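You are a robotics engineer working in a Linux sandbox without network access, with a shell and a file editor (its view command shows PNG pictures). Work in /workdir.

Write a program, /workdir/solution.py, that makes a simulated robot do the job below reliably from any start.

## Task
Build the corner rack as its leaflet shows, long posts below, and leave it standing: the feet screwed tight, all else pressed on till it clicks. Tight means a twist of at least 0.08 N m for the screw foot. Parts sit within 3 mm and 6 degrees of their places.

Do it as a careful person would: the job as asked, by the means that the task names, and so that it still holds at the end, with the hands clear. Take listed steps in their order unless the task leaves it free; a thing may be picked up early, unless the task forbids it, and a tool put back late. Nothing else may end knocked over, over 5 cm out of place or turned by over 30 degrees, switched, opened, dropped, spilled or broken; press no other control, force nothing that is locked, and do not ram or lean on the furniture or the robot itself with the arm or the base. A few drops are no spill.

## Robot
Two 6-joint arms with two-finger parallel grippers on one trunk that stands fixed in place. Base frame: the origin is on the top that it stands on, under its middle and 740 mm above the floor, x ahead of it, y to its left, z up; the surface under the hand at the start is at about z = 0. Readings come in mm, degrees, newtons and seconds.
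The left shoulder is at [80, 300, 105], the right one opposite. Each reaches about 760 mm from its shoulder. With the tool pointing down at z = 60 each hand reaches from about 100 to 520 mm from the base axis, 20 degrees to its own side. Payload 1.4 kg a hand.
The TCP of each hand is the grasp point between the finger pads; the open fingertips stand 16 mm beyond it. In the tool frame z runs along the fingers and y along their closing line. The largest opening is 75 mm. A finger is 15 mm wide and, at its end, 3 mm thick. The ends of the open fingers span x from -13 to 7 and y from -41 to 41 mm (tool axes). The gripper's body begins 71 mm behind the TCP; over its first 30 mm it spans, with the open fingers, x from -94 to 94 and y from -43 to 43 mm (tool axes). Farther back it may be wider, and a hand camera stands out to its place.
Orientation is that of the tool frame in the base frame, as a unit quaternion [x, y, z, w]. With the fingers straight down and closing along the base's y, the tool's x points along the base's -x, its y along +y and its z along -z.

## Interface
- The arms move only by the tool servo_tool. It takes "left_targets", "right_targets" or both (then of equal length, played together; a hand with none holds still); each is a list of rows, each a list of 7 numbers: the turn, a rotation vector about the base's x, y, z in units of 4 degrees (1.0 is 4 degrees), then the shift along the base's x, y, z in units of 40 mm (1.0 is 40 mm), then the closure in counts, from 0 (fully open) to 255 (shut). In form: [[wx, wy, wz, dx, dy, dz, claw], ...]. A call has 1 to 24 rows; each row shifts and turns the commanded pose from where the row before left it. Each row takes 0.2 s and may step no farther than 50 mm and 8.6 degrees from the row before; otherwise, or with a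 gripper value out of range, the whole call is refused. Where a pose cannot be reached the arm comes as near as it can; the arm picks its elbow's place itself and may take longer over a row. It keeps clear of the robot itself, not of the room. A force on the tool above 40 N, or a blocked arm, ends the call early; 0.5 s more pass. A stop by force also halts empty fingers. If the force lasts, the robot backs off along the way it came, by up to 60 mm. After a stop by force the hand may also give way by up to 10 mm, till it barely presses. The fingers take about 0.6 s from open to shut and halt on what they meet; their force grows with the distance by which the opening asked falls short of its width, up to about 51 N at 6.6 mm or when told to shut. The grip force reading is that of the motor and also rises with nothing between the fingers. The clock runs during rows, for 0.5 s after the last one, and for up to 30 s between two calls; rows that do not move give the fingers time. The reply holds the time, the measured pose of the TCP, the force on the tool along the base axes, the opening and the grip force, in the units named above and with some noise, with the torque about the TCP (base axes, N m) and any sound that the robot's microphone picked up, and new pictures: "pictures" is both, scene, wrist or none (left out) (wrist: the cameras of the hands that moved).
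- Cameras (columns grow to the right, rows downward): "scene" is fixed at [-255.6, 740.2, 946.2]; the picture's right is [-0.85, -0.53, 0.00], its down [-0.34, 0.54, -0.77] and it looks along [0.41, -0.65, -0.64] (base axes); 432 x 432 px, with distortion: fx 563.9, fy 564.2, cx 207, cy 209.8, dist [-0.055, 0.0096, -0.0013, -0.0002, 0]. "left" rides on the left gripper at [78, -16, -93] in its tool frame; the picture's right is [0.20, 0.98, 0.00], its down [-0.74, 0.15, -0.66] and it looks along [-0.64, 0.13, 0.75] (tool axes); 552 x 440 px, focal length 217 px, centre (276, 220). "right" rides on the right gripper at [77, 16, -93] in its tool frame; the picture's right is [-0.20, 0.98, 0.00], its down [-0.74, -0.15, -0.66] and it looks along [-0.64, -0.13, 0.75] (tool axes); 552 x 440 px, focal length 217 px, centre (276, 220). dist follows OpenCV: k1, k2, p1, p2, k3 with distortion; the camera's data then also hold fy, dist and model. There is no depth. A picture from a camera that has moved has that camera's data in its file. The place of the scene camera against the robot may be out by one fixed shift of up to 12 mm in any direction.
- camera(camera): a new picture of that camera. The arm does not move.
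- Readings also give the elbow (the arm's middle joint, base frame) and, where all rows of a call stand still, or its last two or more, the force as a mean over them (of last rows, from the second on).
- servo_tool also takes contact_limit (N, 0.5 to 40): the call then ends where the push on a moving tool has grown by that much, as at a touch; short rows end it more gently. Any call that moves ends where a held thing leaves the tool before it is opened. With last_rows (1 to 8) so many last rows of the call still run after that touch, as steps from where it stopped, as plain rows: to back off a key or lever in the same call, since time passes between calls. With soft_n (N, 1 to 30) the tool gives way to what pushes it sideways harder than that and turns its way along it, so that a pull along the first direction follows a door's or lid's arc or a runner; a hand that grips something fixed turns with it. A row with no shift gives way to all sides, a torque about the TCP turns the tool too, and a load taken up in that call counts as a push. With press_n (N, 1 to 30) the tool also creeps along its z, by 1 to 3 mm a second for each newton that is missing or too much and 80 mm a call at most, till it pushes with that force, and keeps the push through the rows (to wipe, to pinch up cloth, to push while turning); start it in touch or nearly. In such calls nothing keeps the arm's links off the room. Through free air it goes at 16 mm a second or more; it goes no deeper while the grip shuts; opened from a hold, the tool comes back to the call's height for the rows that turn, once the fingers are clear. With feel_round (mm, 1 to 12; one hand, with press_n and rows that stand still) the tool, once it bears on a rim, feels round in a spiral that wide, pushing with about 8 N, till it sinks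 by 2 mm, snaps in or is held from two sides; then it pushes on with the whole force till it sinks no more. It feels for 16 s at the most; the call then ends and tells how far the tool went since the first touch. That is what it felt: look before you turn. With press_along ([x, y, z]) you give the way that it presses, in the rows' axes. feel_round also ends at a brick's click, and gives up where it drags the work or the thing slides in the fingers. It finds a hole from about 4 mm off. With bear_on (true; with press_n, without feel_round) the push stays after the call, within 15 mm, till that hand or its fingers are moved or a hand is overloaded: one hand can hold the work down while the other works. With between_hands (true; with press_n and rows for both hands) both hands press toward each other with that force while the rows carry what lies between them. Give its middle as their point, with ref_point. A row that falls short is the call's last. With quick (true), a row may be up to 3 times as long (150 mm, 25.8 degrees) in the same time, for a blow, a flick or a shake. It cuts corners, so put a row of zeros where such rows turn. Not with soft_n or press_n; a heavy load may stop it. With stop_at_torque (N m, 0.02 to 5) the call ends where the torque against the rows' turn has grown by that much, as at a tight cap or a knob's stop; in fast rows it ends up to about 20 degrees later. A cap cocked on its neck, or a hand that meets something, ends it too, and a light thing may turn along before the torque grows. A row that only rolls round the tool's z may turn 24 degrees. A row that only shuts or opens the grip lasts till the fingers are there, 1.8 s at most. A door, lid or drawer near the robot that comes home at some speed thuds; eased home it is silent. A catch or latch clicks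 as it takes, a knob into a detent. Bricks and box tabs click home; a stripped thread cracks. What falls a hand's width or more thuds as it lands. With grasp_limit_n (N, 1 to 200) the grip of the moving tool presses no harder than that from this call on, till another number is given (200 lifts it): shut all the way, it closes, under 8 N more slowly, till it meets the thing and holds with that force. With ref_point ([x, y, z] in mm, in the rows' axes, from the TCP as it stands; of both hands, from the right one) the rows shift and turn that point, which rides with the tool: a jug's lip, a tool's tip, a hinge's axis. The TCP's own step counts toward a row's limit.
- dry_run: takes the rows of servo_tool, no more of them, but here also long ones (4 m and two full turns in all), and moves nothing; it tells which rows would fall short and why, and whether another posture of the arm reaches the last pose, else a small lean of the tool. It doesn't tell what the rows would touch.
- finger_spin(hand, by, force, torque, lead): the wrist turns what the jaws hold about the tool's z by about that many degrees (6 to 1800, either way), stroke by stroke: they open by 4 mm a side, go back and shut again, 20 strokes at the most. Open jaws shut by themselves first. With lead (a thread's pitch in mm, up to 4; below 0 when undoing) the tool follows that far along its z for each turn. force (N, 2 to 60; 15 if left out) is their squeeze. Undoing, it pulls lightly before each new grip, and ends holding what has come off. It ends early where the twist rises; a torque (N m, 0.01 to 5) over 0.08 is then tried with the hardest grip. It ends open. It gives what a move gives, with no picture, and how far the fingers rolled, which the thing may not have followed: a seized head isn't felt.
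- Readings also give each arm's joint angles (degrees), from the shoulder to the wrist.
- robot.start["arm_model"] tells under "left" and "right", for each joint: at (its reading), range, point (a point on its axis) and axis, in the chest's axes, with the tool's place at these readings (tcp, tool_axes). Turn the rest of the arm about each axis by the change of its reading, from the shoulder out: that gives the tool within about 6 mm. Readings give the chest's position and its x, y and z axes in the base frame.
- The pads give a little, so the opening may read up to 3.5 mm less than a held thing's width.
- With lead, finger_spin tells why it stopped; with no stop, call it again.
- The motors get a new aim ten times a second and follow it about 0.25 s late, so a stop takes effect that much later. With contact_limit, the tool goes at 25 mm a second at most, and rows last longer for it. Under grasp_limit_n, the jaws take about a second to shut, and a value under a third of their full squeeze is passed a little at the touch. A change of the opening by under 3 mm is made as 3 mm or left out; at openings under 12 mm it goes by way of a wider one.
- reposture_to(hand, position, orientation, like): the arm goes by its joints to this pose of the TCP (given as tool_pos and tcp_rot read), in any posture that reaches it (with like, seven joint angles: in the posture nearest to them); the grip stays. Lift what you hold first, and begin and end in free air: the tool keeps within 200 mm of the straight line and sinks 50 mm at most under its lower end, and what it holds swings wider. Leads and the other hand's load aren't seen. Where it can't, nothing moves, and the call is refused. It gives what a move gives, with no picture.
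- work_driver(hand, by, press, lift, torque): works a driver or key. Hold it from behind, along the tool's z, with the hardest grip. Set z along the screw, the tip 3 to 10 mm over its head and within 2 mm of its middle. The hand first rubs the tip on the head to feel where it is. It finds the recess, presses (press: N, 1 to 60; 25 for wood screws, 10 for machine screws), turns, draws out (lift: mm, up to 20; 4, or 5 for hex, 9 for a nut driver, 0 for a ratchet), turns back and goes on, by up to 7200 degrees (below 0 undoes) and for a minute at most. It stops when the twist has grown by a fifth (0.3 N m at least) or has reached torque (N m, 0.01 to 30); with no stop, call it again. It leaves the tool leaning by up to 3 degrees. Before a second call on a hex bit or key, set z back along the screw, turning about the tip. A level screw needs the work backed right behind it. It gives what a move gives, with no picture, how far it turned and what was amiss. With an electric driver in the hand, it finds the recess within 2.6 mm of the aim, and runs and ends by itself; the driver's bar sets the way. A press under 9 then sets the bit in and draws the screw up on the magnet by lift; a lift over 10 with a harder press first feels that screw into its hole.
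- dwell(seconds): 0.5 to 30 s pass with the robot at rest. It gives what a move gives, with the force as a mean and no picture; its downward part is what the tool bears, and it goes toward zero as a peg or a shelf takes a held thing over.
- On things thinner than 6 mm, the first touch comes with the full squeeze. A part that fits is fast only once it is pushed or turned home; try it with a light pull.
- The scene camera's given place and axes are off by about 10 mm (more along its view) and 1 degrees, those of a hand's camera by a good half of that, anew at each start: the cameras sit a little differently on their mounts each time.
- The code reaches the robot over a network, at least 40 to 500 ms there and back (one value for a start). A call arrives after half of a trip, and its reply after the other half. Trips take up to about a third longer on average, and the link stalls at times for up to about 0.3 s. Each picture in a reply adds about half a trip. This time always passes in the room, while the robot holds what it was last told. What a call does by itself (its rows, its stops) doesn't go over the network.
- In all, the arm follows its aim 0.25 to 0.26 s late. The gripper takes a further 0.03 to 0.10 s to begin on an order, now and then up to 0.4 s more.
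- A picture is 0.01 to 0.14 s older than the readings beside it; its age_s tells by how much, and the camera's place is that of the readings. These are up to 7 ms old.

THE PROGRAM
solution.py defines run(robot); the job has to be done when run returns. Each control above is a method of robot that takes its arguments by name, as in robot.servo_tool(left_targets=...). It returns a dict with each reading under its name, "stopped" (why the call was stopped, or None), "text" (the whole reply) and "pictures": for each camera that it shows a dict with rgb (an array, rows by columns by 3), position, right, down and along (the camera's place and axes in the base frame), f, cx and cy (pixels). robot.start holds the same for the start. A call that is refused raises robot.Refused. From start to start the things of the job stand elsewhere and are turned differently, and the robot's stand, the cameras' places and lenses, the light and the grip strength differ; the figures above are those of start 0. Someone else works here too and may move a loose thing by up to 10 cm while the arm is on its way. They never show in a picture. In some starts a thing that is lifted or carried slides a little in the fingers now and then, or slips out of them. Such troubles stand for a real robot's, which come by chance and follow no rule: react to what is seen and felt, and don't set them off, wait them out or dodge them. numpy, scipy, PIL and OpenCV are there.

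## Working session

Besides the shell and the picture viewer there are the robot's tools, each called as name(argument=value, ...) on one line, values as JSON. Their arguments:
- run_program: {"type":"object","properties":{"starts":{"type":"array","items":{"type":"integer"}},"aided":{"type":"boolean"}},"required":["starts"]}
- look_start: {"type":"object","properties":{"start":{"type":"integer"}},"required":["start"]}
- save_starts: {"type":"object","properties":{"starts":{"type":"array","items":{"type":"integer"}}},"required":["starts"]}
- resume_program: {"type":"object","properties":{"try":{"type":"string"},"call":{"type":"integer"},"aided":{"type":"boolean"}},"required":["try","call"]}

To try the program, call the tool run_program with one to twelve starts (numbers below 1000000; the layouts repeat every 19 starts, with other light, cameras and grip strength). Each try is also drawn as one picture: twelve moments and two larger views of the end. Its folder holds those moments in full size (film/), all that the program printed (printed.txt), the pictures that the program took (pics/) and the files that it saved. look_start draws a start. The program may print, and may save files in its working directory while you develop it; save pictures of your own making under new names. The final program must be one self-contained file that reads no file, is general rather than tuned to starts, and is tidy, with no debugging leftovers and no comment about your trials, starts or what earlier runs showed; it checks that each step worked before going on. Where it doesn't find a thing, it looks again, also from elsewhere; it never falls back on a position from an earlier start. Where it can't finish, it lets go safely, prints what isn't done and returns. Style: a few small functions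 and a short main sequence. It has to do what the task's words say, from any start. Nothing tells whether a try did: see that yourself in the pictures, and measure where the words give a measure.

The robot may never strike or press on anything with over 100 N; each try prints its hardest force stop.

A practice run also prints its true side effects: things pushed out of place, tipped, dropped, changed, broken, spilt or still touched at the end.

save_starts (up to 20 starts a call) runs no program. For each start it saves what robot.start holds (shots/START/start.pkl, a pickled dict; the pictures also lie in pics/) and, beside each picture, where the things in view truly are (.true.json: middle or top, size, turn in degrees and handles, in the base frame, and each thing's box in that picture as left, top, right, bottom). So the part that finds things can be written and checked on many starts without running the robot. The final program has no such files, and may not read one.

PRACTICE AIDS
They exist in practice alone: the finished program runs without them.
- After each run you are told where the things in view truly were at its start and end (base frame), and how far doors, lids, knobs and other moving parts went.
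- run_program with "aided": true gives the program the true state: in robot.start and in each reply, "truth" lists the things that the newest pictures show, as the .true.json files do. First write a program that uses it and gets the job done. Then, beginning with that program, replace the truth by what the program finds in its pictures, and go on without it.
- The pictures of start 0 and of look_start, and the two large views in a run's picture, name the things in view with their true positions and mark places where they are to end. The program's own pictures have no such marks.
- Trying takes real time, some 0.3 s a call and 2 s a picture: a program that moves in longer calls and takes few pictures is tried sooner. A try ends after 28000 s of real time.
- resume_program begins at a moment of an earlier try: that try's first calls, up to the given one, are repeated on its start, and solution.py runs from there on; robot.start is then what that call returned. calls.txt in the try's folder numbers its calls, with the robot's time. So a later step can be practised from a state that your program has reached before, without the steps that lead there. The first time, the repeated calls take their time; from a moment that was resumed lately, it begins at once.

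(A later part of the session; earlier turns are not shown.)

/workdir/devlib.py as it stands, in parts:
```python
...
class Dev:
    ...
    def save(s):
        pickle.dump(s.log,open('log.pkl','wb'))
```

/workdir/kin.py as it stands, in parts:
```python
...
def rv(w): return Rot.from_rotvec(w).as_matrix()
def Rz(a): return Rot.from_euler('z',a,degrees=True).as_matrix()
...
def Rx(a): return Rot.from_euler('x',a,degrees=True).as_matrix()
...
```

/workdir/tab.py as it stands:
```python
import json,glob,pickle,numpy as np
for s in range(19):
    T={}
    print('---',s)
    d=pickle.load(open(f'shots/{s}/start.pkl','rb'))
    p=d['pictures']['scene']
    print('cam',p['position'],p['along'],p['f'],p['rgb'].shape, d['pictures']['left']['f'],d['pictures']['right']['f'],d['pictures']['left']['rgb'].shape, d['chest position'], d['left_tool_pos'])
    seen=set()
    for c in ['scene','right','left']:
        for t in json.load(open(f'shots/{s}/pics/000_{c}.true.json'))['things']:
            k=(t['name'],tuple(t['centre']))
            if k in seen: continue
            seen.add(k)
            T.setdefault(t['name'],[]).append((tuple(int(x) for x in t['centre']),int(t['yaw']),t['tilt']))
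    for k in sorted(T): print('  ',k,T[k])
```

run_program(starts=[0], aided=true)

```text
start 0: the program ran to its end; ended at 169 s after 84 calls; force stops 0; side effects: none; picture: runs/004_start0/film.png
truly, at the start (base frame, mm): grey corner tray middle [407.0, -135.0, 15.0], turned 70.0 degrees; screw foot middle [270.0, -304.0, 23.0], turned -90.0 degrees; screw foot middle [270.0, -360.0, 23.0], turned -90.0 degrees; screw foot middle [270.0, -416.0, 23.0], turned -90.0 degrees; long post middle [438.0, -304.0, 59.0], turned -90.0 degrees; long post middle [438.0, -360.0, 59.0], turned -90.0 degrees; long post middle [438.0, -416.0, 59.0], turned -90.0 degrees; pink corner tray middle [267.0, 128.0, 15.0], turned -95.0 degrees; short post middle [382.0, -304.0, 43.0], turned -90.0 degrees; short post middle [382.0, -360.0, 43.0], turned -90.0 degrees; short post middle [382.0, -416.0, 43.0], turned -90.0 degrees; white corner tray middle [461.0, 124.0, 15.0], turned -92.0 degrees; post finial middle [545.0, -390.0, 11.0], turned 137.0 degrees; post finial middle [199.0, -200.0, 11.0], turned -10.0 degrees; post finial middle [218.0, -394.0, 11.0], turned -96.0 degrees; guard rail middle [451.0, -480.0, 4.0], turned 177.0 degrees
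truly, at the end (base frame, mm): grey corner tray middle [407.0, -135.0, 15.0], turned 70.0 degrees; screw foot middle [270.0, -304.0, 23.0], turned -90.0 degrees; screw foot middle [270.0, -360.0, 23.0], turned -90.0 degrees; screw foot middle [270.0, -416.0, 23.0], turned -90.0 degrees; long post middle [438.0, -304.0, 59.0], turned -90.0 degrees; long post middle [438.0, -360.0, 59.0], turned -90.0 degrees; long post middle [438.0, -416.0, 59.0], turned -90.0 degrees; pink corner tray middle [267.0, 128.0, 15.0], turned -95.0 degrees; short post middle [382.0, -304.0, 43.0], turned -90.0 degrees; short post middle [382.0, -360.0, 43.0], turned -90.0 degrees; short post middle [382.0, -416.0, 43.0], turned -90.0 degrees; white corner tray middle [461.0, 124.0, 15.0], turned -92.0 degrees; post finial middle [545.0, -390.0, 11.0], turned 137.0 degrees; post finial middle [199.0, -200.0, 11.0], turned -10.0 degrees; post finial middle [218.0, -394.0, 11.0], turned -96.0 degrees; guard rail middle [451.0, -480.0, 4.0], turned 177.0 degrees
.8]
[305.2, -246.0, 140.1] [1.2, 0.6, 1.0]
[305.0, -245.4, 140.2] [0.0, -0.7, 0.9]
[305.4, -245.1, 138.8] [-2.1, -1.2, 0.0]
[305.3, -245.4, 138.9] [0.7, -1.1, 0.8]
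63 right go [ 250 -360  100] got [ 251.3 -357.1   99.9] rot err [ 0.2 -0.4 -0. ] None 112.0 [1.8, 1.3, 0.8] []
64 right go [ 270 -360   60] got [ 269.3 -361.6   59.8] rot err [-0.1  0.1  0.2] None 113.8 [1.4, -1.0, 0.2] []
65 right go [ 270 -360  150] got [ 268.5 -359.8  145.6] rot err [ 0.   0.1 -0.1] None 116.1 [-2.1, -0.4, -1.6] []
66 left go [397 297 160] got [397.  296.1 159.6] rot err [ 0.1 -0.2 -0.2] None 117.7 [7.7, 0.2, 3.3] []
67 left go [480 130 160] got [476.9 132.9 160.4] rot err [ 0.1  0.  -0.2] None 120.3 [-3.5, 1.8, -1.7] []
68 left go [480 130  90] got [482.4 128.7  94.1] rot err [0.1 0.8 0.1] None 122.3 [2.7, -0.5, 1.8] []
69 left go [470 130  70] got [470.1 131.4  68.1] rot err [-0.1 -0.  -0.1] None 124.1 [-5.0, 2.1, -1.4] []
70 left go [470 130 110] got [471.4 128.8 106.6] rot err [-0.4 -1.   0.1] None 126.5 [3.3, -0.8, 1.4] []
71 left go [440 130 100] got [440.2 129.1 102.2] rot err [ 0.9  0.1 -0.1] None 129.6 [4.2, -1.8, 0.3] []
72 left go [440 130 100] got [438.8 128.9  98.4] rot err [-0.2 -0.6  0.6] None 133.6 [7.2, -3.0, 1.8] []
73 left go [440 130 100] got [440.8 130.7  99.1] rot err [-0.3  0.  -0. ] None 136.5 [2.7, -0.6, 0.8] []
74 left go [350 130 140] got [351.7 130.5 141. ] rot err [ 0.4 -0.2 -0.5] None 140.7 [-2.4, 0.7, -1.8] []
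75 left go [280 130 140] got [280.4 131.2 138.2] rot err [-0.1 -0.2  0. ] None 142.8 [2.5, -0.8, 1.5] []
76 left go [280 130  80] got [279.  130.6  81.9] rot err [-0. -0.  0.] None 144.7 [1.0, -1.7, 0.8] []
77 left go [280 130 100] got [280.2 129.1 100.1] rot err [ 0.   0.2 -0. ] None 146.8 [0.9, -1.5, 0.5] []
78 left go [280 130 100] got [278.2 131.2  99.7] rot err [ 0.4 -0.3 -0.4] None 150.2 [-1.5, 1.4, -0.5] []
79 left go [280 130 100] got [281.  127.2  99.3] rot err [-0.3 -0.8  1. ] None 155.2 [-0.8, 0.6, -2.6] []
80 left go [280 130 100] got [280.1 130.9 101.3] rot err [ 0.8 -0.3 -0.5] None 158.5 [0.8, -0.7, 0.5] []
81 left go [280 130 100] got [280.  130.   99.7] rot err [-0.5  0.8  0.1] None 161.2 [0.4, -2.1, 0.5] []
82 left go [300 130 220] got [300.  129.1 218.9] rot err [ 0.4 -0.5  0.5] None 163.6 [-1.8, 3.1, -4.6] []
83 left go [350 -50 150] got [350.1 -47.4 152.6] rot err [ 0.  -0.1 -0.8] None 166.5 [-2.8, 4.1, -2.3] []
84 left go [ 380 -120  120] got [ 380.3 -120.4  117.6] rot err [0.3 0.5 0.1] None 168.5 [-3.6, 6.0, -4.0] []
```

```bash
cd /workdir; sed -n 27,62p runs/004_start0/printed.txt | cut -c1-50 | paste - - - ; ls runs/004_start0; cat > lg.py <<'E'
import pickle,sys,numpy as np
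from PIL import Image, ImageDraw
def load(run):
    import glob
    return pickle.load(open(glob.glob(f'runs/{int(run):03d}_*/log.pkl')[0],'rb'))
def montage(ims,out,cols=3,sc=1,labels=None):
    ims=[Image.fromarray(np.ascontiguousarray(i)) for i in ims]
    ims=[i.resize((int(i.width*sc),int(i.height*sc)),Image.LANCZOS) for i in ims]
    w=max(i.width for i in ims);h=max(i.height for i in ims)
    W=Image.new('RGB',(w*cols,h*((len(ims)+cols-1)//cols)))
    for k,i in enumerate(ims):
        if labels: ImageDraw.Draw(i).text((3,3),str(labels[k]),fill=(255,255,0))
        W.paste(i,(w*(k%cols),h*(k//cols)))
    W.save(out)
E
python3 -c "
from lg import *
L=load(4)
montage([L[i]['pictures']['right']['rgb'][::-1,::-1][150:] for i in (3,4,6,5)],'v/m.png',2,1.6)
"
```

```text
[300.1, -249.6, 141.9] [-0.6, 0.8, 0.5]	[300.2, -249.7, 141.9] [-1.5, 0.1, -0.2]	[300.9, -249.5, 142.6] [-2.9, -0.2, -1.8]
[301.1, -250.0, 142.5] [-1.2, -0.3, -0.3]	[301.7, -250.0, 142.4] [-1.9, 0.6, -0.3]	[301.7, -250.0, 142.4] [-1.4, 0.2, -0.1]
[302.2, -249.9, 142.2] [-2.6, 0.6, -1.3]	[302.2, -249.9, 142.2] [-1.6, -0.2, -1.4]	[303.0, -250.4, 142.1] [-1.0, -0.4, -1.0]
[303.0, -250.4, 142.1] [-1.8, 0.5, -1.5]	[303.8, -250.0, 142.0] [0.0, 0.1, -2.0]	[304.9, -249.6, 142.7] [-1.7, -0.3, -1.2]
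[305.0, -249.6, 142.7] [-2.5, -0.3, -0.9]	[305.0, -249.1, 142.4] [-1.3, -0.7, -1.1]	[305.0, -249.1, 142.4] [-1.3, -0.7, -0.6]
[304.8, -249.0, 142.2] [-1.3, 0.6, -1.6]	[304.8, -248.9, 142.3] [-0.5, -0.9, -0.4]	[304.8, -248.9, 142.3] [-1.6, -0.5, -1.0]
[305.7, -247.4, 143.0] [-1.6, -0.9, -0.9]	[305.8, -246.8, 143.1] [-1.1, -1.1, -0.7]	[305.7, -246.3, 143.1] [-1.4, -1.3, -0.5]
[305.7, -246.3, 143.2] [-1.6, -0.3, -1.1]	[305.6, -245.7, 143.2] [-1.5, -0.7, -0.7]	[305.6, -245.7, 143.2] [-2.2, -0.6, -1.3]
[305.8, -245.5, 143.2] [0.7, -0.1, 0.7]	[305.7, -245.5, 143.2] [0.8, -0.2, -1.3]	[305.9, -245.6, 142.7] [0.1, -0.2, 1.2]
[305.8, -245.6, 142.6] [-0.2, -0.7, 0.6]	[305.8, -245.6, 142.6] [1.0, -0.1, 0.1]	[305.2, -245.6, 141.8] [0.8, -0.7, 1.3]
[304.9, -245.7, 140.6] [0.8, -1.0, -0.1]	[304.8, -245.7, 140.5] [0.8, -0.3, 0.8]	[305.2, -246.0, 140.1] [1.2, 0.6, 1.0]
[305.0, -245.4, 140.2] [0.0, -0.7, 0.9]	[305.4, -245.1, 138.8] [-2.1, -1.2, 0.0]	[305.3, -245.4, 138.9] [0.7, -1.1, 0.8]
calls.txt
film
film.png
log.pkl
pics
printed.txt
solution.py
```

View /workdir/v/m.png

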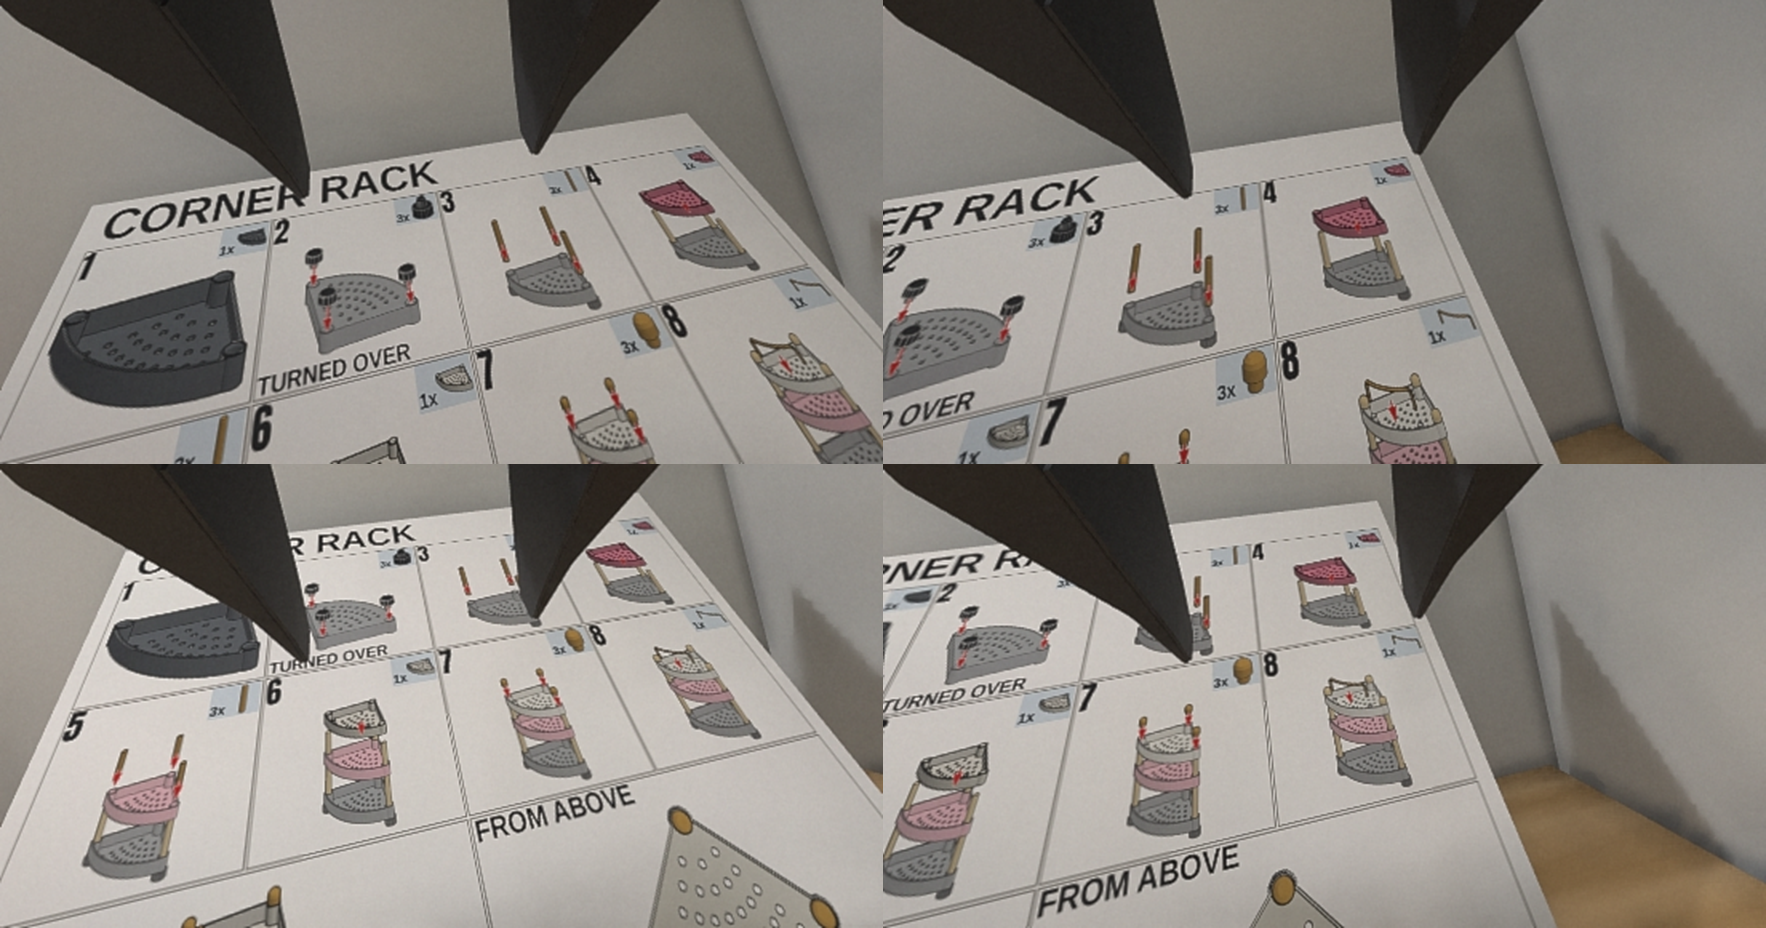

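```bash
cd /workdir
cat > geo1.py <<'E'
from lg import *
import cv2
L=load(4)
def top(p,z,x0,x1,y0,y1,s=4):
    X,Y=np.meshgrid(np.arange(x1,x0,-1/s),np.arange(y1,y0,-1/s),indexing='ij')
    d=np.stack([X,Y,X*0+z],-1)-p['position']
    w=d@p['along']
    return cv2.remap(p['rgb'],(p['f']*(d@p['right'])/w+p['cx']).astype('f4'),(p['f']*(d@p['down'])/w+p['cy']).astype('f4'),cv2.INTER_CUBIC)
if __name__=='__main__':
  montage([top(L[i]['pictures']['right'],30,310,500,-250,-20,3) for i in (8,10)]+[top(L[i]['pictures']['left'],30,360,550,10,240,3) for i in (68,70)],'v/m.png',2)
E
python3 geo1.py
```

```text
(no output)
```

View /workdir/v/m.png

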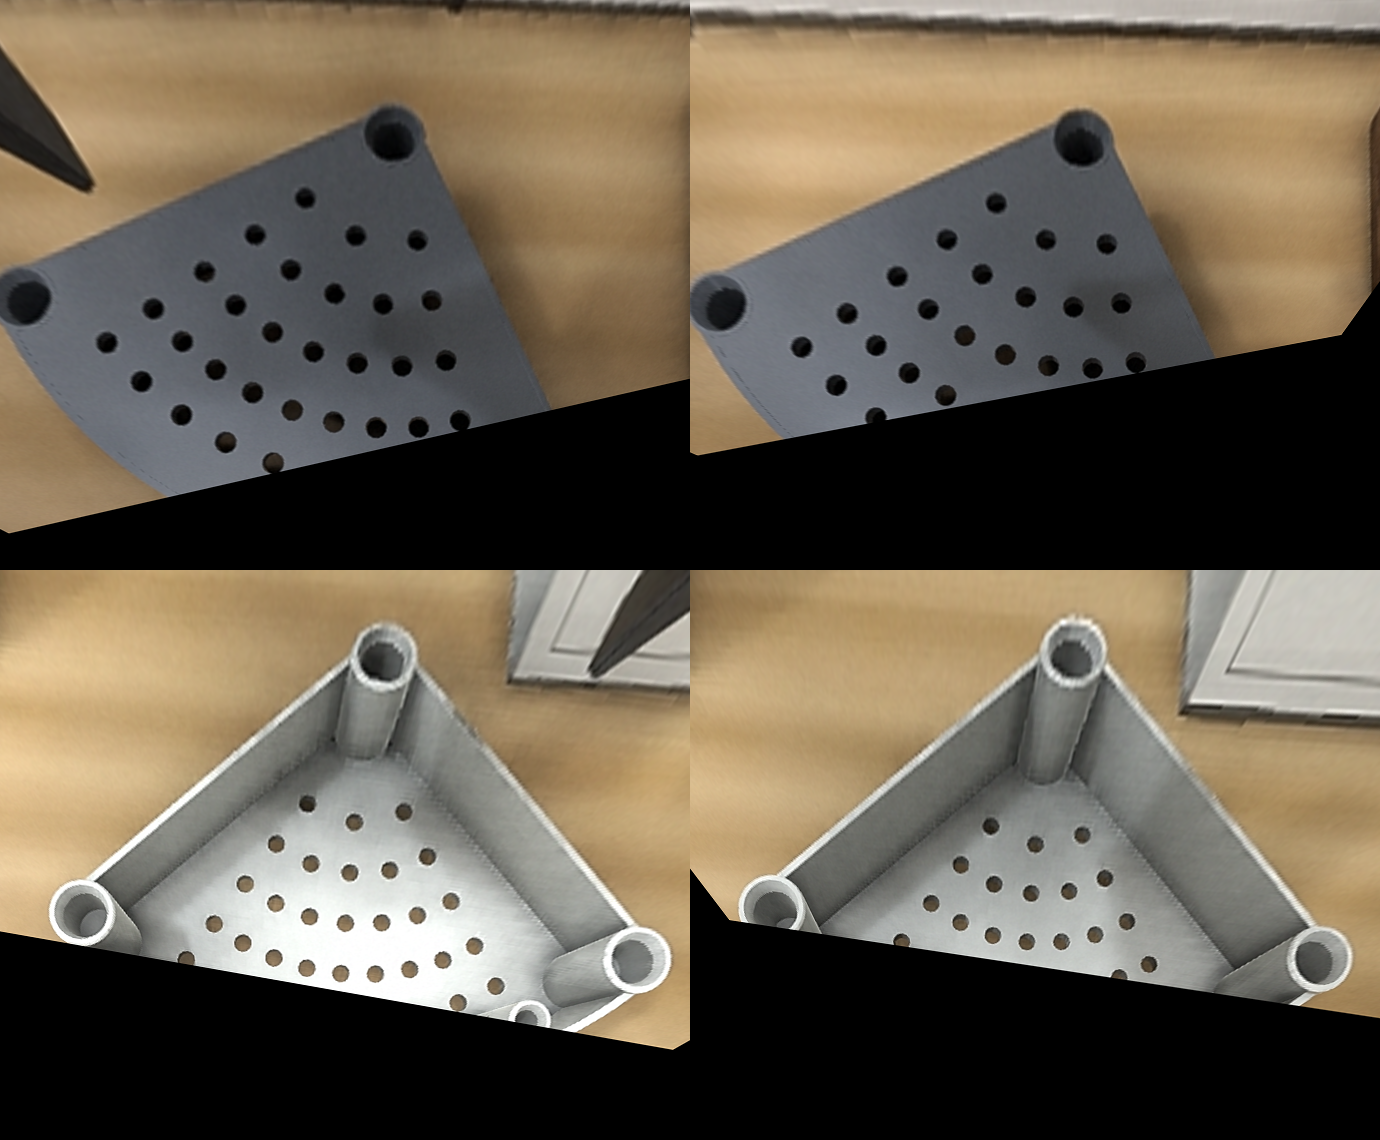

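```bash
cd /workdir; cat > geo2.py <<'E'
from lg import *
import cv2
from scipy.optimize import least_squares
from scipy.spatial.transform import Rotation as Rot
from scipy.spatial import cKDTree
L=load(4)
def cam(p): return np.array([p['right'],p['down'],p['along']]).T,np.array(p['position'])
def proj(R,t,X):
    d=(X-t)@R; return 217*d[:,:2]/d[:,2:]+[276,220]
def blobs(rgb):
    g=cv2.GaussianBlur(rgb.astype('f4'),(0,0),.5)
    b=np.log(g[...,2]+10)
    bh=cv2.morphologyEx(b,cv2.MORPH_BLACKHAT,cv2.getStructuringElement(cv2.MORPH_ELLIPSE,(21,21)))
    n,lab,st,c=cv2.connectedComponentsWithStats((bh>.35).astype('u1'))
    out=[]
    for i in range(1,n):
        x,y,w,h,a=st[i]
        if 5<a<300 and a>.55*w*h and max(w,h)<2.5*min(w,h):
            m=cv2.dilate((lab==i).astype('u1'),np.ones((3,3)))>0
            wgt=np.clip(bh[m]/np.percentile(bh[lab==i],30),0,1)
            wgt=np.clip(wgt-.15,0,1)
            yy,xx=np.nonzero(m); out.append([(xx*wgt).sum()/wgt.sum(),(yy*wgt).sum()/wgt.sum()])
    return np.array(out)
def holes(par):
    P=[]
    for k,n in enumerate([3,5,7,9,9]):
        for a in np.linspace(-1,1,n)*np.radians(par[5+k]): P.append([par[k]*np.cos(a),par[k]*np.sin(a),0])
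    return np.array(P)
if __name__=='__main__':
    p=L[7]['pictures']['right']; R,t=cam(p)
    B=blobs(p['rgb']); d=np.c_[(B-[276,220])/217,np.ones(len(B))]@R.T
    W=t+d*((30-t[2])/d[:,2:])
    W=W[np.linalg.norm(W[:,:2]-[407,-135],axis=1)<100]
    print(len(W)); 
    c=np.array([466,-153.]); 
    r=np.linalg.norm(W[:,:2]-c,axis=1); a=np.degrees(np.arctan2(*(W[:,:2]-c).T[::-1]))%360
    for i in np.argsort(r): print(W[i,:2].round(1),r[i].round(1),a[i].round(1),end='; ')
E
python3 geo2.py
```

```text
24
[ 452.2 -145.9] 15.5 152.8; [ 418.  -154.8] 48.0 182.1; [ 431.3 -117.9] 49.3 134.6; [ 419.3 -134.6] 50.2 158.5; [ 398.2 -159.6] 68.1 185.6; [ 419.2 -101.7] 69.5 132.4; [ 396.9 -143.6] 69.8 172.3; [ 407.7 -113.3] 70.5 145.8; [ 400.2 -127.7] 70.5 159.0; [ 378.5 -164.4] 88.3 187.4; [ 376.5 -150. ] 89.5 178.1; [406.9 -85.2] 90.0 131.1; [ 377.3 -135.3] 90.4 168.7; [395.9 -95.4] 90.7 140.6; [ 381.  -120.9] 90.8 159.3; [ 387.3 -107.5] 90.9 150.0; [ 363.  -113.9] 110.2 159.2; [394.5 -68.7] 110.6 130.3; [383.9 -78.2] 111.1 137.7; [374.8 -89. ] 111.4 145.0; [ 367.3 -101.1] 111.5 152.3; [383.2 -53.7] 129.3 129.8; [370.7 -65. ] 129.7 137.3; [359.8 -78.1] 129.9 144.8; 
```

```bash
cd /workdir; python3 -c "
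from lg import *
L=load(4)
f=lambda i,h:L[i]['pictures'][h]['rgb'][::-1,::-1]
montage([f(12,'right')[190:440,60:460],f(71,'left')[190:440,60:460],f(76,'left')[190:440,80:480],f(64,'right')[190:440,60:460]],'v/m.png',2,2.1)
"
```

```text
(no output)
```

View /workdir/v/m.png

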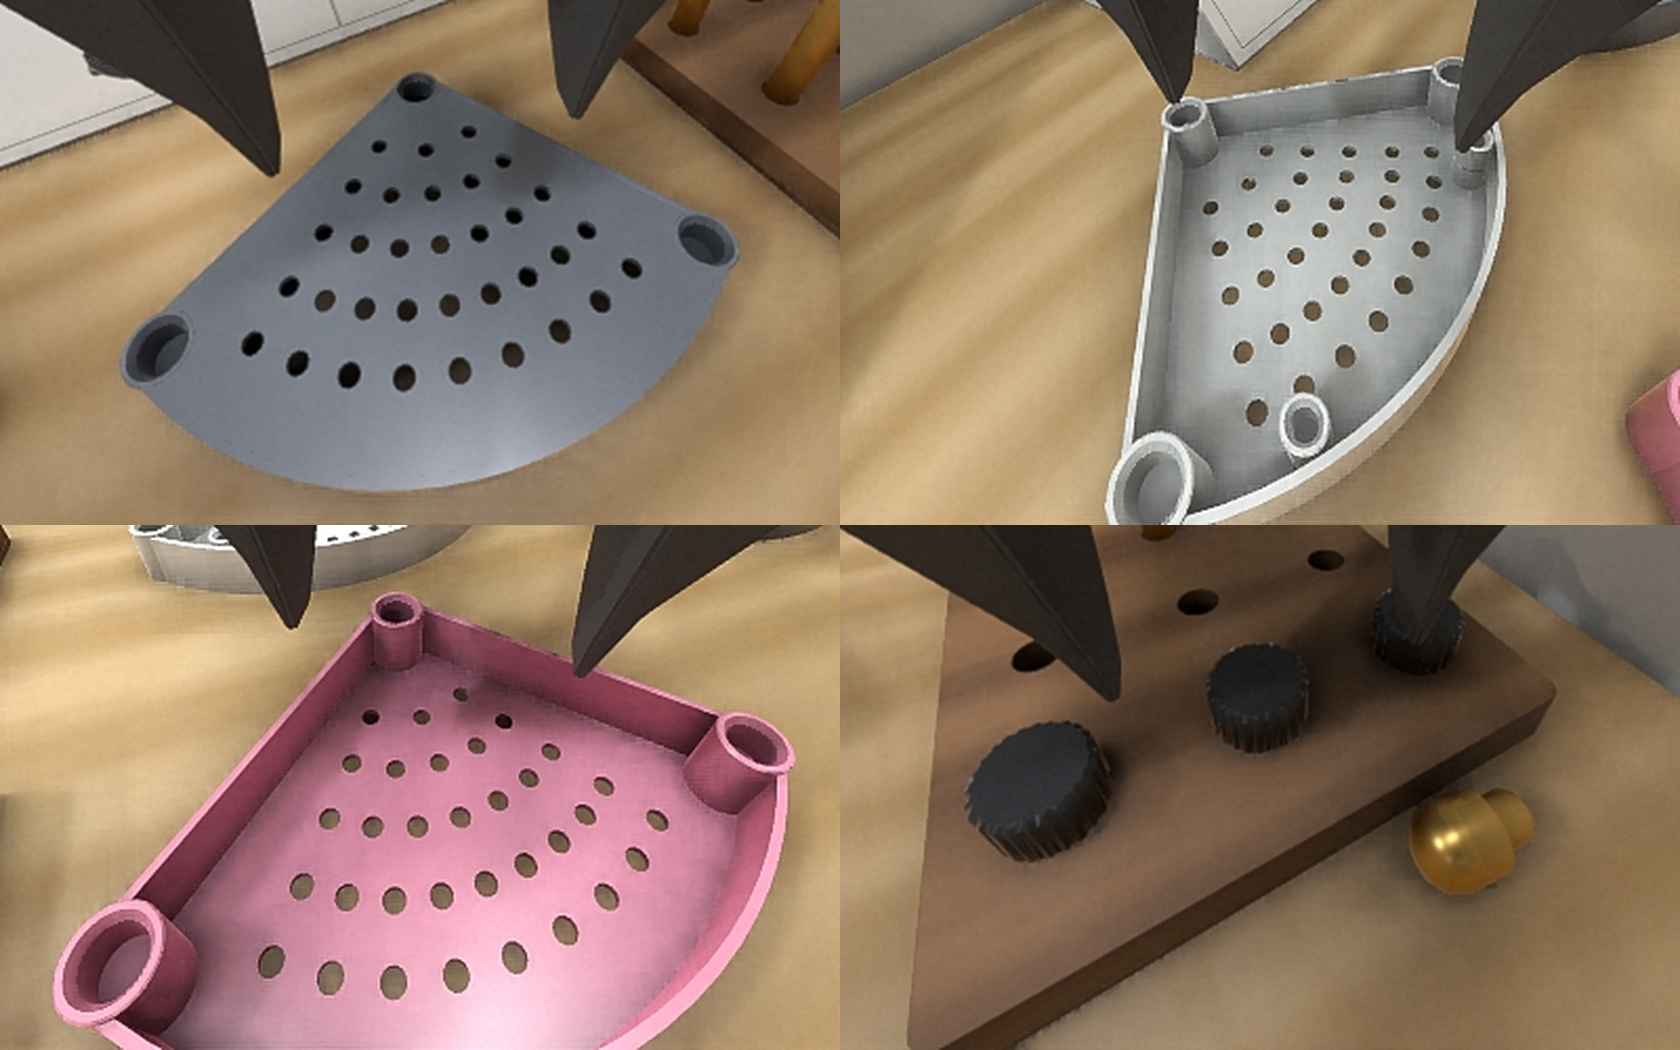

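```bash
cd /workdir; cat > geo3.py <<'E'
from lg import *
import cv2
from scipy.optimize import least_squares
from scipy.spatial.transform import Rotation as Rot
from scipy.spatial import cKDTree
from scipy.ndimage import map_coordinates
from kin import Rz,Rx,Ry,rv
L=load(4)
def cam(p): return np.array([p['right'],p['down'],p['along']]).T,np.array(p['position'])
def blobs(rgb):
    im=np.log(cv2.GaussianBlur(rgb.astype('f4'),(0,0),.6)+12); bg=np.log(cv2.medianBlur(rgb,25).astype('f4')+12)
    d=(bg-im).max(2)
    n,lab,st,c=cv2.connectedComponentsWithStats((d>.25).astype('u1'),connectivity=4)
    w,h,a=st[:,2],st[:,3],st[:,4]
    return c[(a>5)&(a<300)&(a>.5*w*h)&(np.maximum(w,h)<2.5*np.minimum(w,h))]
G0=dict(c=-15.5,r0=50,r1=70,r2=90,r3=110,r4=130,a0=23,a1=26,a2=28,a3=29,a4=29.5,rh=3.3,zf=2.5,Lx=90.5,Ly=90.5,ro=11,rc=8.5,zs=30,zw=28,wo=9,wi=6.5,Ra=152,Ri=149.5,ca=-15.5,sx=110,sy=50,so=6.5,si=4.5,zr=30,rcu=9,rou=11)
def holes(g):
    return np.array([[g['c']+g['r%d'%k]*np.cos(a),g['r%d'%k]*np.sin(a),0] for k,n in enumerate([3,5,7,9,9]) for a in np.linspace(-1,1,n)*np.radians(g['a%d'%k])])
def circ(c,r,n,a0=0,a1=360):
    a=np.radians(np.linspace(a0,a1,n,endpoint=False)); u=np.c_[np.cos(a),np.sin(a),0*a]
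    return np.c_[np.array(c)+r*u,-u[:,1],u[:,0],0*a]
def line(a,b,n):
    a,b=np.array(a,float),np.array(b,float)
    return np.c_[a+np.linspace(0,1,n)[:,None]*(b-a),np.tile((b-a)/np.linalg.norm(b-a),(n,1))]
def model(g,kind):
    under=kind=='grey'
    E=[circ(h+[0,0,0 if under else g['zf']],g['rh'],8) for h in holes(g)]
    S=[(0,0),(g['Lx'],g['Ly']),(g['Lx'],-g['Ly'])]
    for s in S:
        if under: E+=[circ([*s,0],g['rcu'],24)]
        else: E+=[circ([*s,g['zs']],g['ro'],24),circ([*s,g['zs']],g['rc'],24)]
    for sg in(1,-1):
        u=np.array([1,sg,0])/2**.5; n=np.array([-1,sg,0])/2**.5
        for o in ([g['wo']] if under else [g['wo'],g['wi']]):
            z=np.array([0,0,0 if under else g['zw']]); E+=[line(u*14+n*o+z,u*112+n*o+z,20)]
    for r in ([g['Ra']] if under else [g['Ra'],g['Ri']]): E+=[circ([g['ca'],0,0 if under else g['zw']],r,40,-34,35)]
    if kind=='white':
        for sg in(1,-1): E+=[circ([g['sx'],sg*g['sy'],g['zr']],g['so'],16),circ([g['sx'],sg*g['sy'],g['zr']],g['si'],16)]
    return np.vstack(E)
def pr(T,X):
    d=X@T[0].T+T[1]; return 217*d[:,:2]/d[:,2:]+[275.5,219.5]
def search(im,T,M,rng):
    P=pr(T,M[:,:3]); t=pr(T,M[:,:3]+.1*M[:,3:])-P; t/=np.linalg.norm(t,axis=1)[:,None]; N=np.c_[-t[:,1],t[:,0]]
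    s=np.arange(-rng-.5,rng+.51,.25); Q=P[:,None]+s[None,:,None]*N[:,None]
    V=np.stack([map_coordinates(im[...,c],[Q[...,1],Q[...,0]],order=1) for c in range(3)],-1)
    D=np.linalg.norm(V[:,4:]-V[:,:-4],axis=2); s=s[2:-2]
    k=D.argmax(1); ok=(k>0)&(k<len(s)-1)&(D.max(1)>.04)&(P[:,0]>5)&(P[:,0]<546)&(P[:,1]>5)&(P[:,1]<434)
    W=np.clip(D-.7*D.max(1,keepdims=True),0,None)*(np.abs(s[None]-s[k][:,None])<1.3); o=(W*s).sum(1)/(W.sum(1)+1e-9)
    return P+o[:,None]*N,N,ok
def upd(T,x): return rv(x[:3])@T[0],rv(x[:3])@T[1]+x[3:]
TR={'grey':(407,-135,70,180),'pink':(267,128,-95,0),'white':(461,124,-92,0)}
def world(kind):
    x,y,yaw,t=TR[kind]
    R=Rz(yaw+90)@Rx(180) if t else Rz(yaw-90)
    return R,np.array([x,y,15])-R@[63,0,15]
if __name__=='__main__':
    obs=[]
    for i,r in enumerate(L):
        if r['tag']!='tray': continue
        (h,p),=r['pictures'].items(); Rc,tc=cam(p); B=blobs(p['rgb']); tree=cKDTree(B)
        for kind in TR:
            R,t=world(kind); T=(Rc.T@R,Rc.T@(t-tc)); H=holes(G0)+[0,0,0 if kind=='grey' else 2.5]
            if (H@T[0].T+T[1])[:,2].min()<30 or np.linalg.norm(T[0]@[63,0,0]+T[1])>330: continue
            best=max(((np.exp(-tree.query(pr(upd(T,np.array([a,b,c,0,0,0])),H))[0]**2/18).sum(),a,b,c) for a in np.arange(-.12,.121,.012) for b in np.arange(-.12,.121,.012) for c in (-.06,-.03,0,.03,.06)))
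            T=upd(T,np.array([*best[1:],0,0,0]))
            for th in (5,4,3,2):
                d,j=tree.query(pr(T,H)); m=d<th
                if m.sum()<8: break
                T=upd(T,least_squares(lambda x:(pr(upd(T,x),H[m])-B[j[m]]).ravel(),np.zeros(6)).x)
            if m.sum()>=13:
                obs.append(dict(i=i,h=h,kind=kind,T=T,im=np.log(cv2.GaussianBlur(p['rgb'].astype('f4'),(0,0),.5)+12))); print(i,kind,m.sum(),end='; ')
    keys=[k for k in G0 if k not in('r4','Ly_')]; g=dict(G0)
    for rng in (5,4,3,3,2,2,1.5,1.5,1.5):
        Hs=np.zeros((len(keys),)*2)+np.eye(len(keys))*.05; bs=np.zeros(len(keys)); st=[];rr=[]
        Ms={k:model(g,k) for k in TR}; dM={k:[model({**g,q:g[q]+.01},k)[:,:3] for q in keys] for k in TR}
        for o in obs:
            M=Ms[o['kind']]; Q,N,ok=search(o['im'],o['T'],M,rng)
            f=lambda T,X:((pr(T,X)-Q)*N).sum(1)[ok]
            r=f(o['T'],M[:,:3]); w=1/(1+(r/(rng/4))**2)
            A=np.array([(f(upd(o['T'],e*1e-4),M[:,:3])-r)/1e-4 for e in np.eye(6)]).T; Bm=np.array([(f(o['T'],X)-r)/.01 for X in dM[o['kind']]]).T
            Ai=np.linalg.inv(A.T@(A*w[:,None])); AB=A.T@(Bm*w[:,None]); Ar=A.T@(r*w)
            Hs+=Bm.T@(Bm*w[:,None])-AB.T@Ai@AB; bs+=Bm.T@(r*w)-AB.T@Ai@Ar; st.append((Ai,AB,Ar)); rr.append(np.median(np.abs(r)))
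        d=-np.linalg.solve(Hs,bs)
        for k,x in zip(keys,d): g[k]+=x
        for o,(Ai,AB,Ar) in zip(obs,st): o['T']=upd(o['T'],-Ai@(Ar+AB@d))
    print('\n',np.mean(rr),{k:round(float(v),2) for k,v in g.items()})
    pickle.dump(([{k:v for k,v in o.items() if k!='im'} for o in obs],g),open('geo3.pkl','wb'))
    ims=[]
    for kind,i in (('grey',12),('white',71),('pink',76),('white',67)):
        o=[o for o in obs if o['kind']==kind and o['i']==i]
        if not o: continue
        o=o[0]; im=cv2.resize(L[i]['pictures'][o['h']]['rgb'],None,fx=2,fy=2,interpolation=cv2.INTER_CUBIC)
        for x,y in (pr(o['T'],model(g,kind)[:,:3])*2+.5).round().astype(int): cv2.circle(im,(x,y),1,(0,255,0),-1)
        ims.append(im[:500,150:1000][::-1,::-1])
    montage(ims,'v/m.png',2)
E
time python3 geo3.py
```

```text
7 grey 20; 8 grey 22; 9 grey 21; 10 grey 15; 11 grey 27; 12 grey 28; 13 grey 29; 14 grey 28; 15 grey 29; 16 grey 30; 17 grey 31; 18 grey 26; 19 grey 29; 20 grey 31; 21 grey 20; 22 grey 18; 22 pink 28; 23 grey 29; 24 grey 32; 24 pink 29; 67 white 16; 68 white 23; 69 white 26; 70 white 15; 71 white 28; 72 white 31; 73 white 30; 74 white 32; 75 pink 30; 76 pink 27; 77 pink 21; 78 pink 31; 78 white 31; 79 pink 30; 80 pink 26; 80 white 23; 81 pink 30; 83 grey 33; 84 grey 30; 
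 0.2855606938257853 {'c': 0.4, 'r0': 40.12, 'r1': 63.18, 'r2': 86.25, 'r3': 109.27, 'r4': 130.0, 'a0': 33.24, 'a1': 33.15, 'a2': 33.09, 'a3': 33.06, 'a4': 33.05, 'rh': 3.59, 'zf': 0.3, 'Lx': 103.96, 'Ly': 103.55, 'ro': 11.33, 'rc': 9.14, 'zs': 30.83, 'zw': 28.57, 'wo': 9.86, 'wi': 7.7, 'Ra': 158.12, 'Ri': 155.07, 'ca': -0.06, 'sx': 126.96, 'sy': 55.98, 'so': 6.84, 'si': 5.46, 'zr': 30.79, 'rcu': 9.86, 'rou': 11.0}
real	0m19.234s
user	0m18.478s
sys	0m0.629s
```

View /workdir/v/m.png

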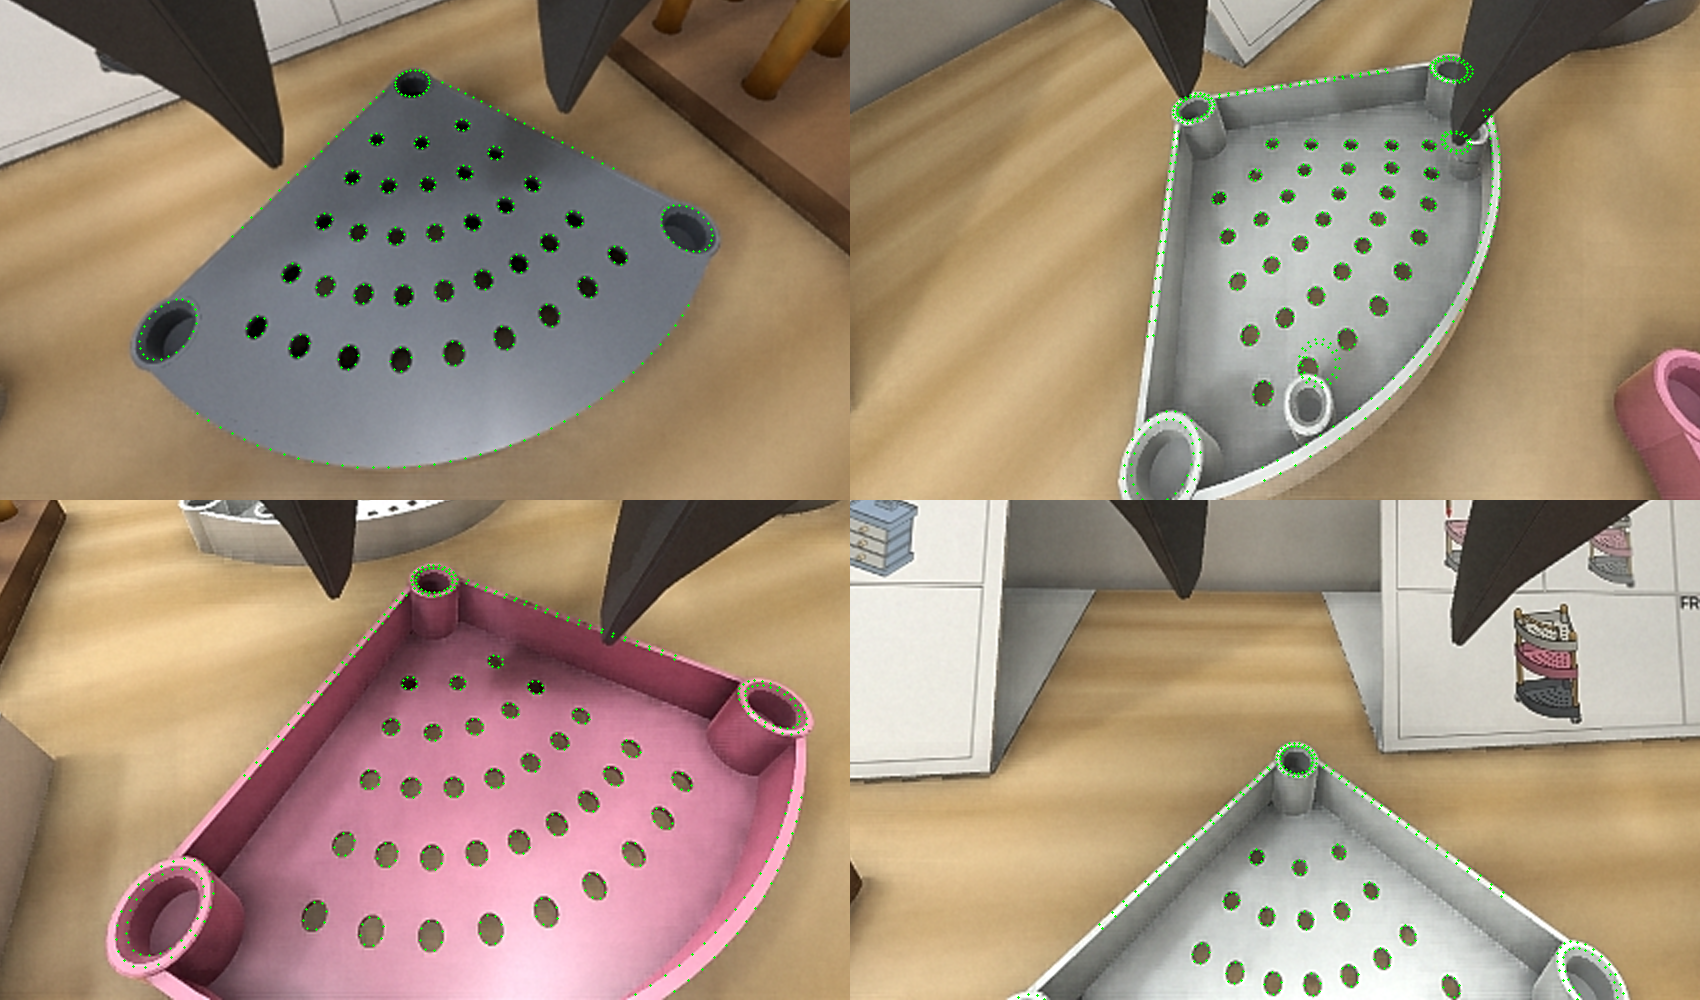

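```bash
cd /workdir; sed -i 's/^G0=.*/G0=dict(c=0,r0=35.7,r1=56.1,r2=76.5,r3=96.9,r4=115.2,a0=33,a1=33,a2=33,a3=33,a4=33,rh=3.2,zf=3,Lx=91.92,Ly=91.92,ro=9.8,rc=8.2,zs=30,zw=28,wo=8.7,wi=6.7,Ra=139,Ri=137,ca=0,sx=115,sy=60,so=6,si=4,zr=30,rcu=8.5,rou=11)/; s/not in(.r4.,.Ly_.)/not in("Lx","Ly","zs","c","ca")/; s/for rng in (5,4,3,3,2,2,1.5,1.5,1.5)/for rng in (3,3,3,2,2,1.5,1.5,1.5,1.2,1.2)/; s/(.white.,67))/("white",72))/' geo3.py; python3 geo3.py | tail -1
cat > geo4.py <<'E'
from geo3 import *
obs,g=pickle.load(open('geo3.pkl','rb'))
for o in obs:
    r=L[o['i']];p=r['pictures'][o['h']]; Rc,tc=cam(p); R,t=world(o['kind']); T=o['T']
    Rw=R@T[0].T; tw=t-Rw@T[1]
    Rt=Rot.from_quat(r[o['h']+'_tcp_rot']).as_matrix(); pt=np.array(r[o['h']+'_tool_pos'])
    ptrue=tw+Rw@Rc.T@(pt-tc)
    print(o['i'],o['h'][0],o['kind'][0],np.round(r[o['h']+'_joint angles'])[[0,1,3,4,5,6]].astype(int),'rot',Rot.from_matrix(Rw@Rc.T).as_rotvec(degrees=True).round(1),'tcp',(ptrue-pt).round(1))
E
python3 geo4.py
```

```text
 0.22152859631195454 {'c': 0.0, 'r0': 35.6, 'r1': 55.93, 'r2': 76.25, 'r3': 96.54, 'r4': 114.83, 'a0': 32.96, 'a1': 32.97, 'a2': 32.97, 'a3': 32.98, 'a4': 32.99, 'rh': 3.2, 'zf': 2.53, 'Lx': 91.92, 'Ly': 91.92, 'ro': 8.8, 'rc': 8.8, 'zs': 30.0, 'zw': 27.84, 'wo': 8.86, 'wi': 6.42, 'Ra': 139.18, 'Ri': 136.47, 'ca': 0.0, 'sx': 115.02, 'sy': 59.3, 'so': 5.78, 'si': 4.76, 'zr': 30.26, 'rcu': 8.96, 'rou': 11.0}
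7 r g [25 20 73 67 90  1] rot [-1.7 -0.4 -0.8] tcp [13.  -6.1 -2. ]
8 r g [25 19 88 53 90  0] rot [-1.9 -0.4 -0.6] tcp [12.6 -3.6 -3.1]
9 r g [24 30 76 64 90  0] rot [-2.  -0.3 -0.3] tcp [12.9 -3.9 -4.7]
10 r g [ 24   8 105  32  90   0] rot [-1.4  0.  -1. ] tcp [13.  -4.4 -1. ]
11 r g [26 28 71 75 90  0] rot [-1.9 -0.4 -0.4] tcp [13.2 -6.  -4.6]
12 r g [22 27 74 74 90 40] rot [-2.1 -0.5 -0. ] tcp [  5.7 -12.5  -6.8]
13 r g [19 19 86 70 90 83] rot [-2.3 -0.2 -0. ] tcp [ -4.8 -14.5  -8.6]
14 r g [26 29 71 75 90  1] rot [-1.8 -0.2 -0.4] tcp [13.1 -6.2 -5.1]
15 r g [ 30  27  75  74  91 -41] rot [-2.  -0.2 -0.4] tcp [12.1  5.1 -4.5]
16 r g [ 33  19  85  70  91 -83] rot [-2.2  0.1 -0.4] tcp [ 4.6 11.5 -4.9]
17 r g [18 27 76 70 69 -9] rot [-2.1 -0.  -0.1] tcp [11.5 -1.2 -9. ]
18 r g [ 34  25  78  69 111   9] rot [-1.7 -0.8 -0.3] tcp [14.  -6.5  1.8]
19 r g [21  6 79 71 91  0] rot [-1.5 -0.3 -0.6] tcp [11.  -6.1 -1.2]
20 r g [34 13 85 81 90  0] rot [-1.  -1.2  0.3] tcp [13.3 -6.7 -5.8]
21 r g [46 11 90 80 90  0] rot [-1.5 -1.2 -0.3] tcp [14.3 -0.6 -4.9]
22 r g [48 17 82 81 90 35] rot [-1.5 -1.9  0.1] tcp [11.6 -8.7 -6.7]
22 r p [48 17 82 81 90 35] rot [-1.6 -1.7  0.4] tcp [ 14.9 -12.7  -7.2]
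23 r g [39 25 70 80 90 36] rot [-2.1 -1.5 -0.1] tcp [ 9.3 -8.2 -6.6]
24 r g [51 33 58 84 90  1] rot [-1.7 -1.3 -0.3] tcp [14.4  2.1 -5. ]
24 r p [51 33 58 84 90  1] rot [-1.8 -1.5  0.2] tcp [16.1 -1.8 -5.5]
67 l w [22 27 63 64 90  0] rot [-0.4  0.5  2.8] tcp [ 3.9  7.8 -1.6]
68 l w [22 32 70 57 90  0] rot [0.1 0.6 2.9] tcp [ 4.6  6.7 -2.6]
69 l w [22 41 61 68 90  0] rot [0.8 0.3 3.1] tcp [ 4.7  7.5 -3.3]
70 l w [ 23  13 100  28  90   0] rot [-0.6  1.   2.8] tcp [ 4.   7.  -1.6]
71 l w [ 28  30  71  68  90 -41] rot [ 0.3 -0.1  3. ] tcp [ 4.5  3.6 -3. ]
72 l w [20 31 71 69 89 40] rot [0.9 0.7 2.7] tcp [-0.3  7.8 -4.4]
73 l p [18 24 82 64 89 84] rot [0.1 1.3 3.2] tcp [-1.6  8.4 -6.6]
73 l w [18 24 82 64 89 84] rot [0.4 0.6 2.6] tcp [-4.7  7.5 -5.1]
74 l w [30 20 77 78 90  0] rot [ 1. -0.  3.] tcp [ 2.8  6.6 -2.9]
75 l p [38 11 90 80 90  0] rot [ 1.1 -0.5  3.6] tcp [ 4.6  5.9 -3.5]
76 l p [ 38   2 111  56  90   0] rot [ 0.9 -0.2  3.6] tcp [ 4.8  5.4 -4.2]
77 l p [ 38 -16 127  40  90   0] rot [0.1 0.6 3.6] tcp [ 5.   5.  -2.9]
78 l p [ 45   6 104  70  90 -53] rot [ 0.7 -1.3  3.7] tcp [ 3.   0.4 -4.2]
78 l w [ 45   6 104  70  90 -53] rot [ 0.9 -1.1  2.9] tcp [ 0.4  1.8 -4.1]
79 l p [ 31   8 102  71  90  52] rot [ 1.3 -0.1  3.4] tcp [ 0.7  8.9 -4.5]
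80 l p [ 47  13  98  73 109  10] rot [ 0.7 -1.4  3.7] tcp [ 5.9  5.7 -2.5]
80 l w [ 47  13  98  73 109  10] rot [ 0.9 -1.3  3.4] tcp [ 3.7  5.8 -2.5]
81 l p [ 28  13  98  72  71 -10] rot [1.7 0.1 3. ] tcp [ 3.8  3.2 -5.7]
83 l g [50 28 64 63 90  1] rot [0.8 0.5 3.2] tcp [ 5.4  5.9 -3. ]
83 l w [50 28 64 63 90  1] rot [0.9 0.5 3. ] tcp [ 3.2  2.1 -3.6]
84 l g [53 52 33 70 90  0] rot [0.9 0.4 3.1] tcp [ 6.5  4.5 -5.3]
```

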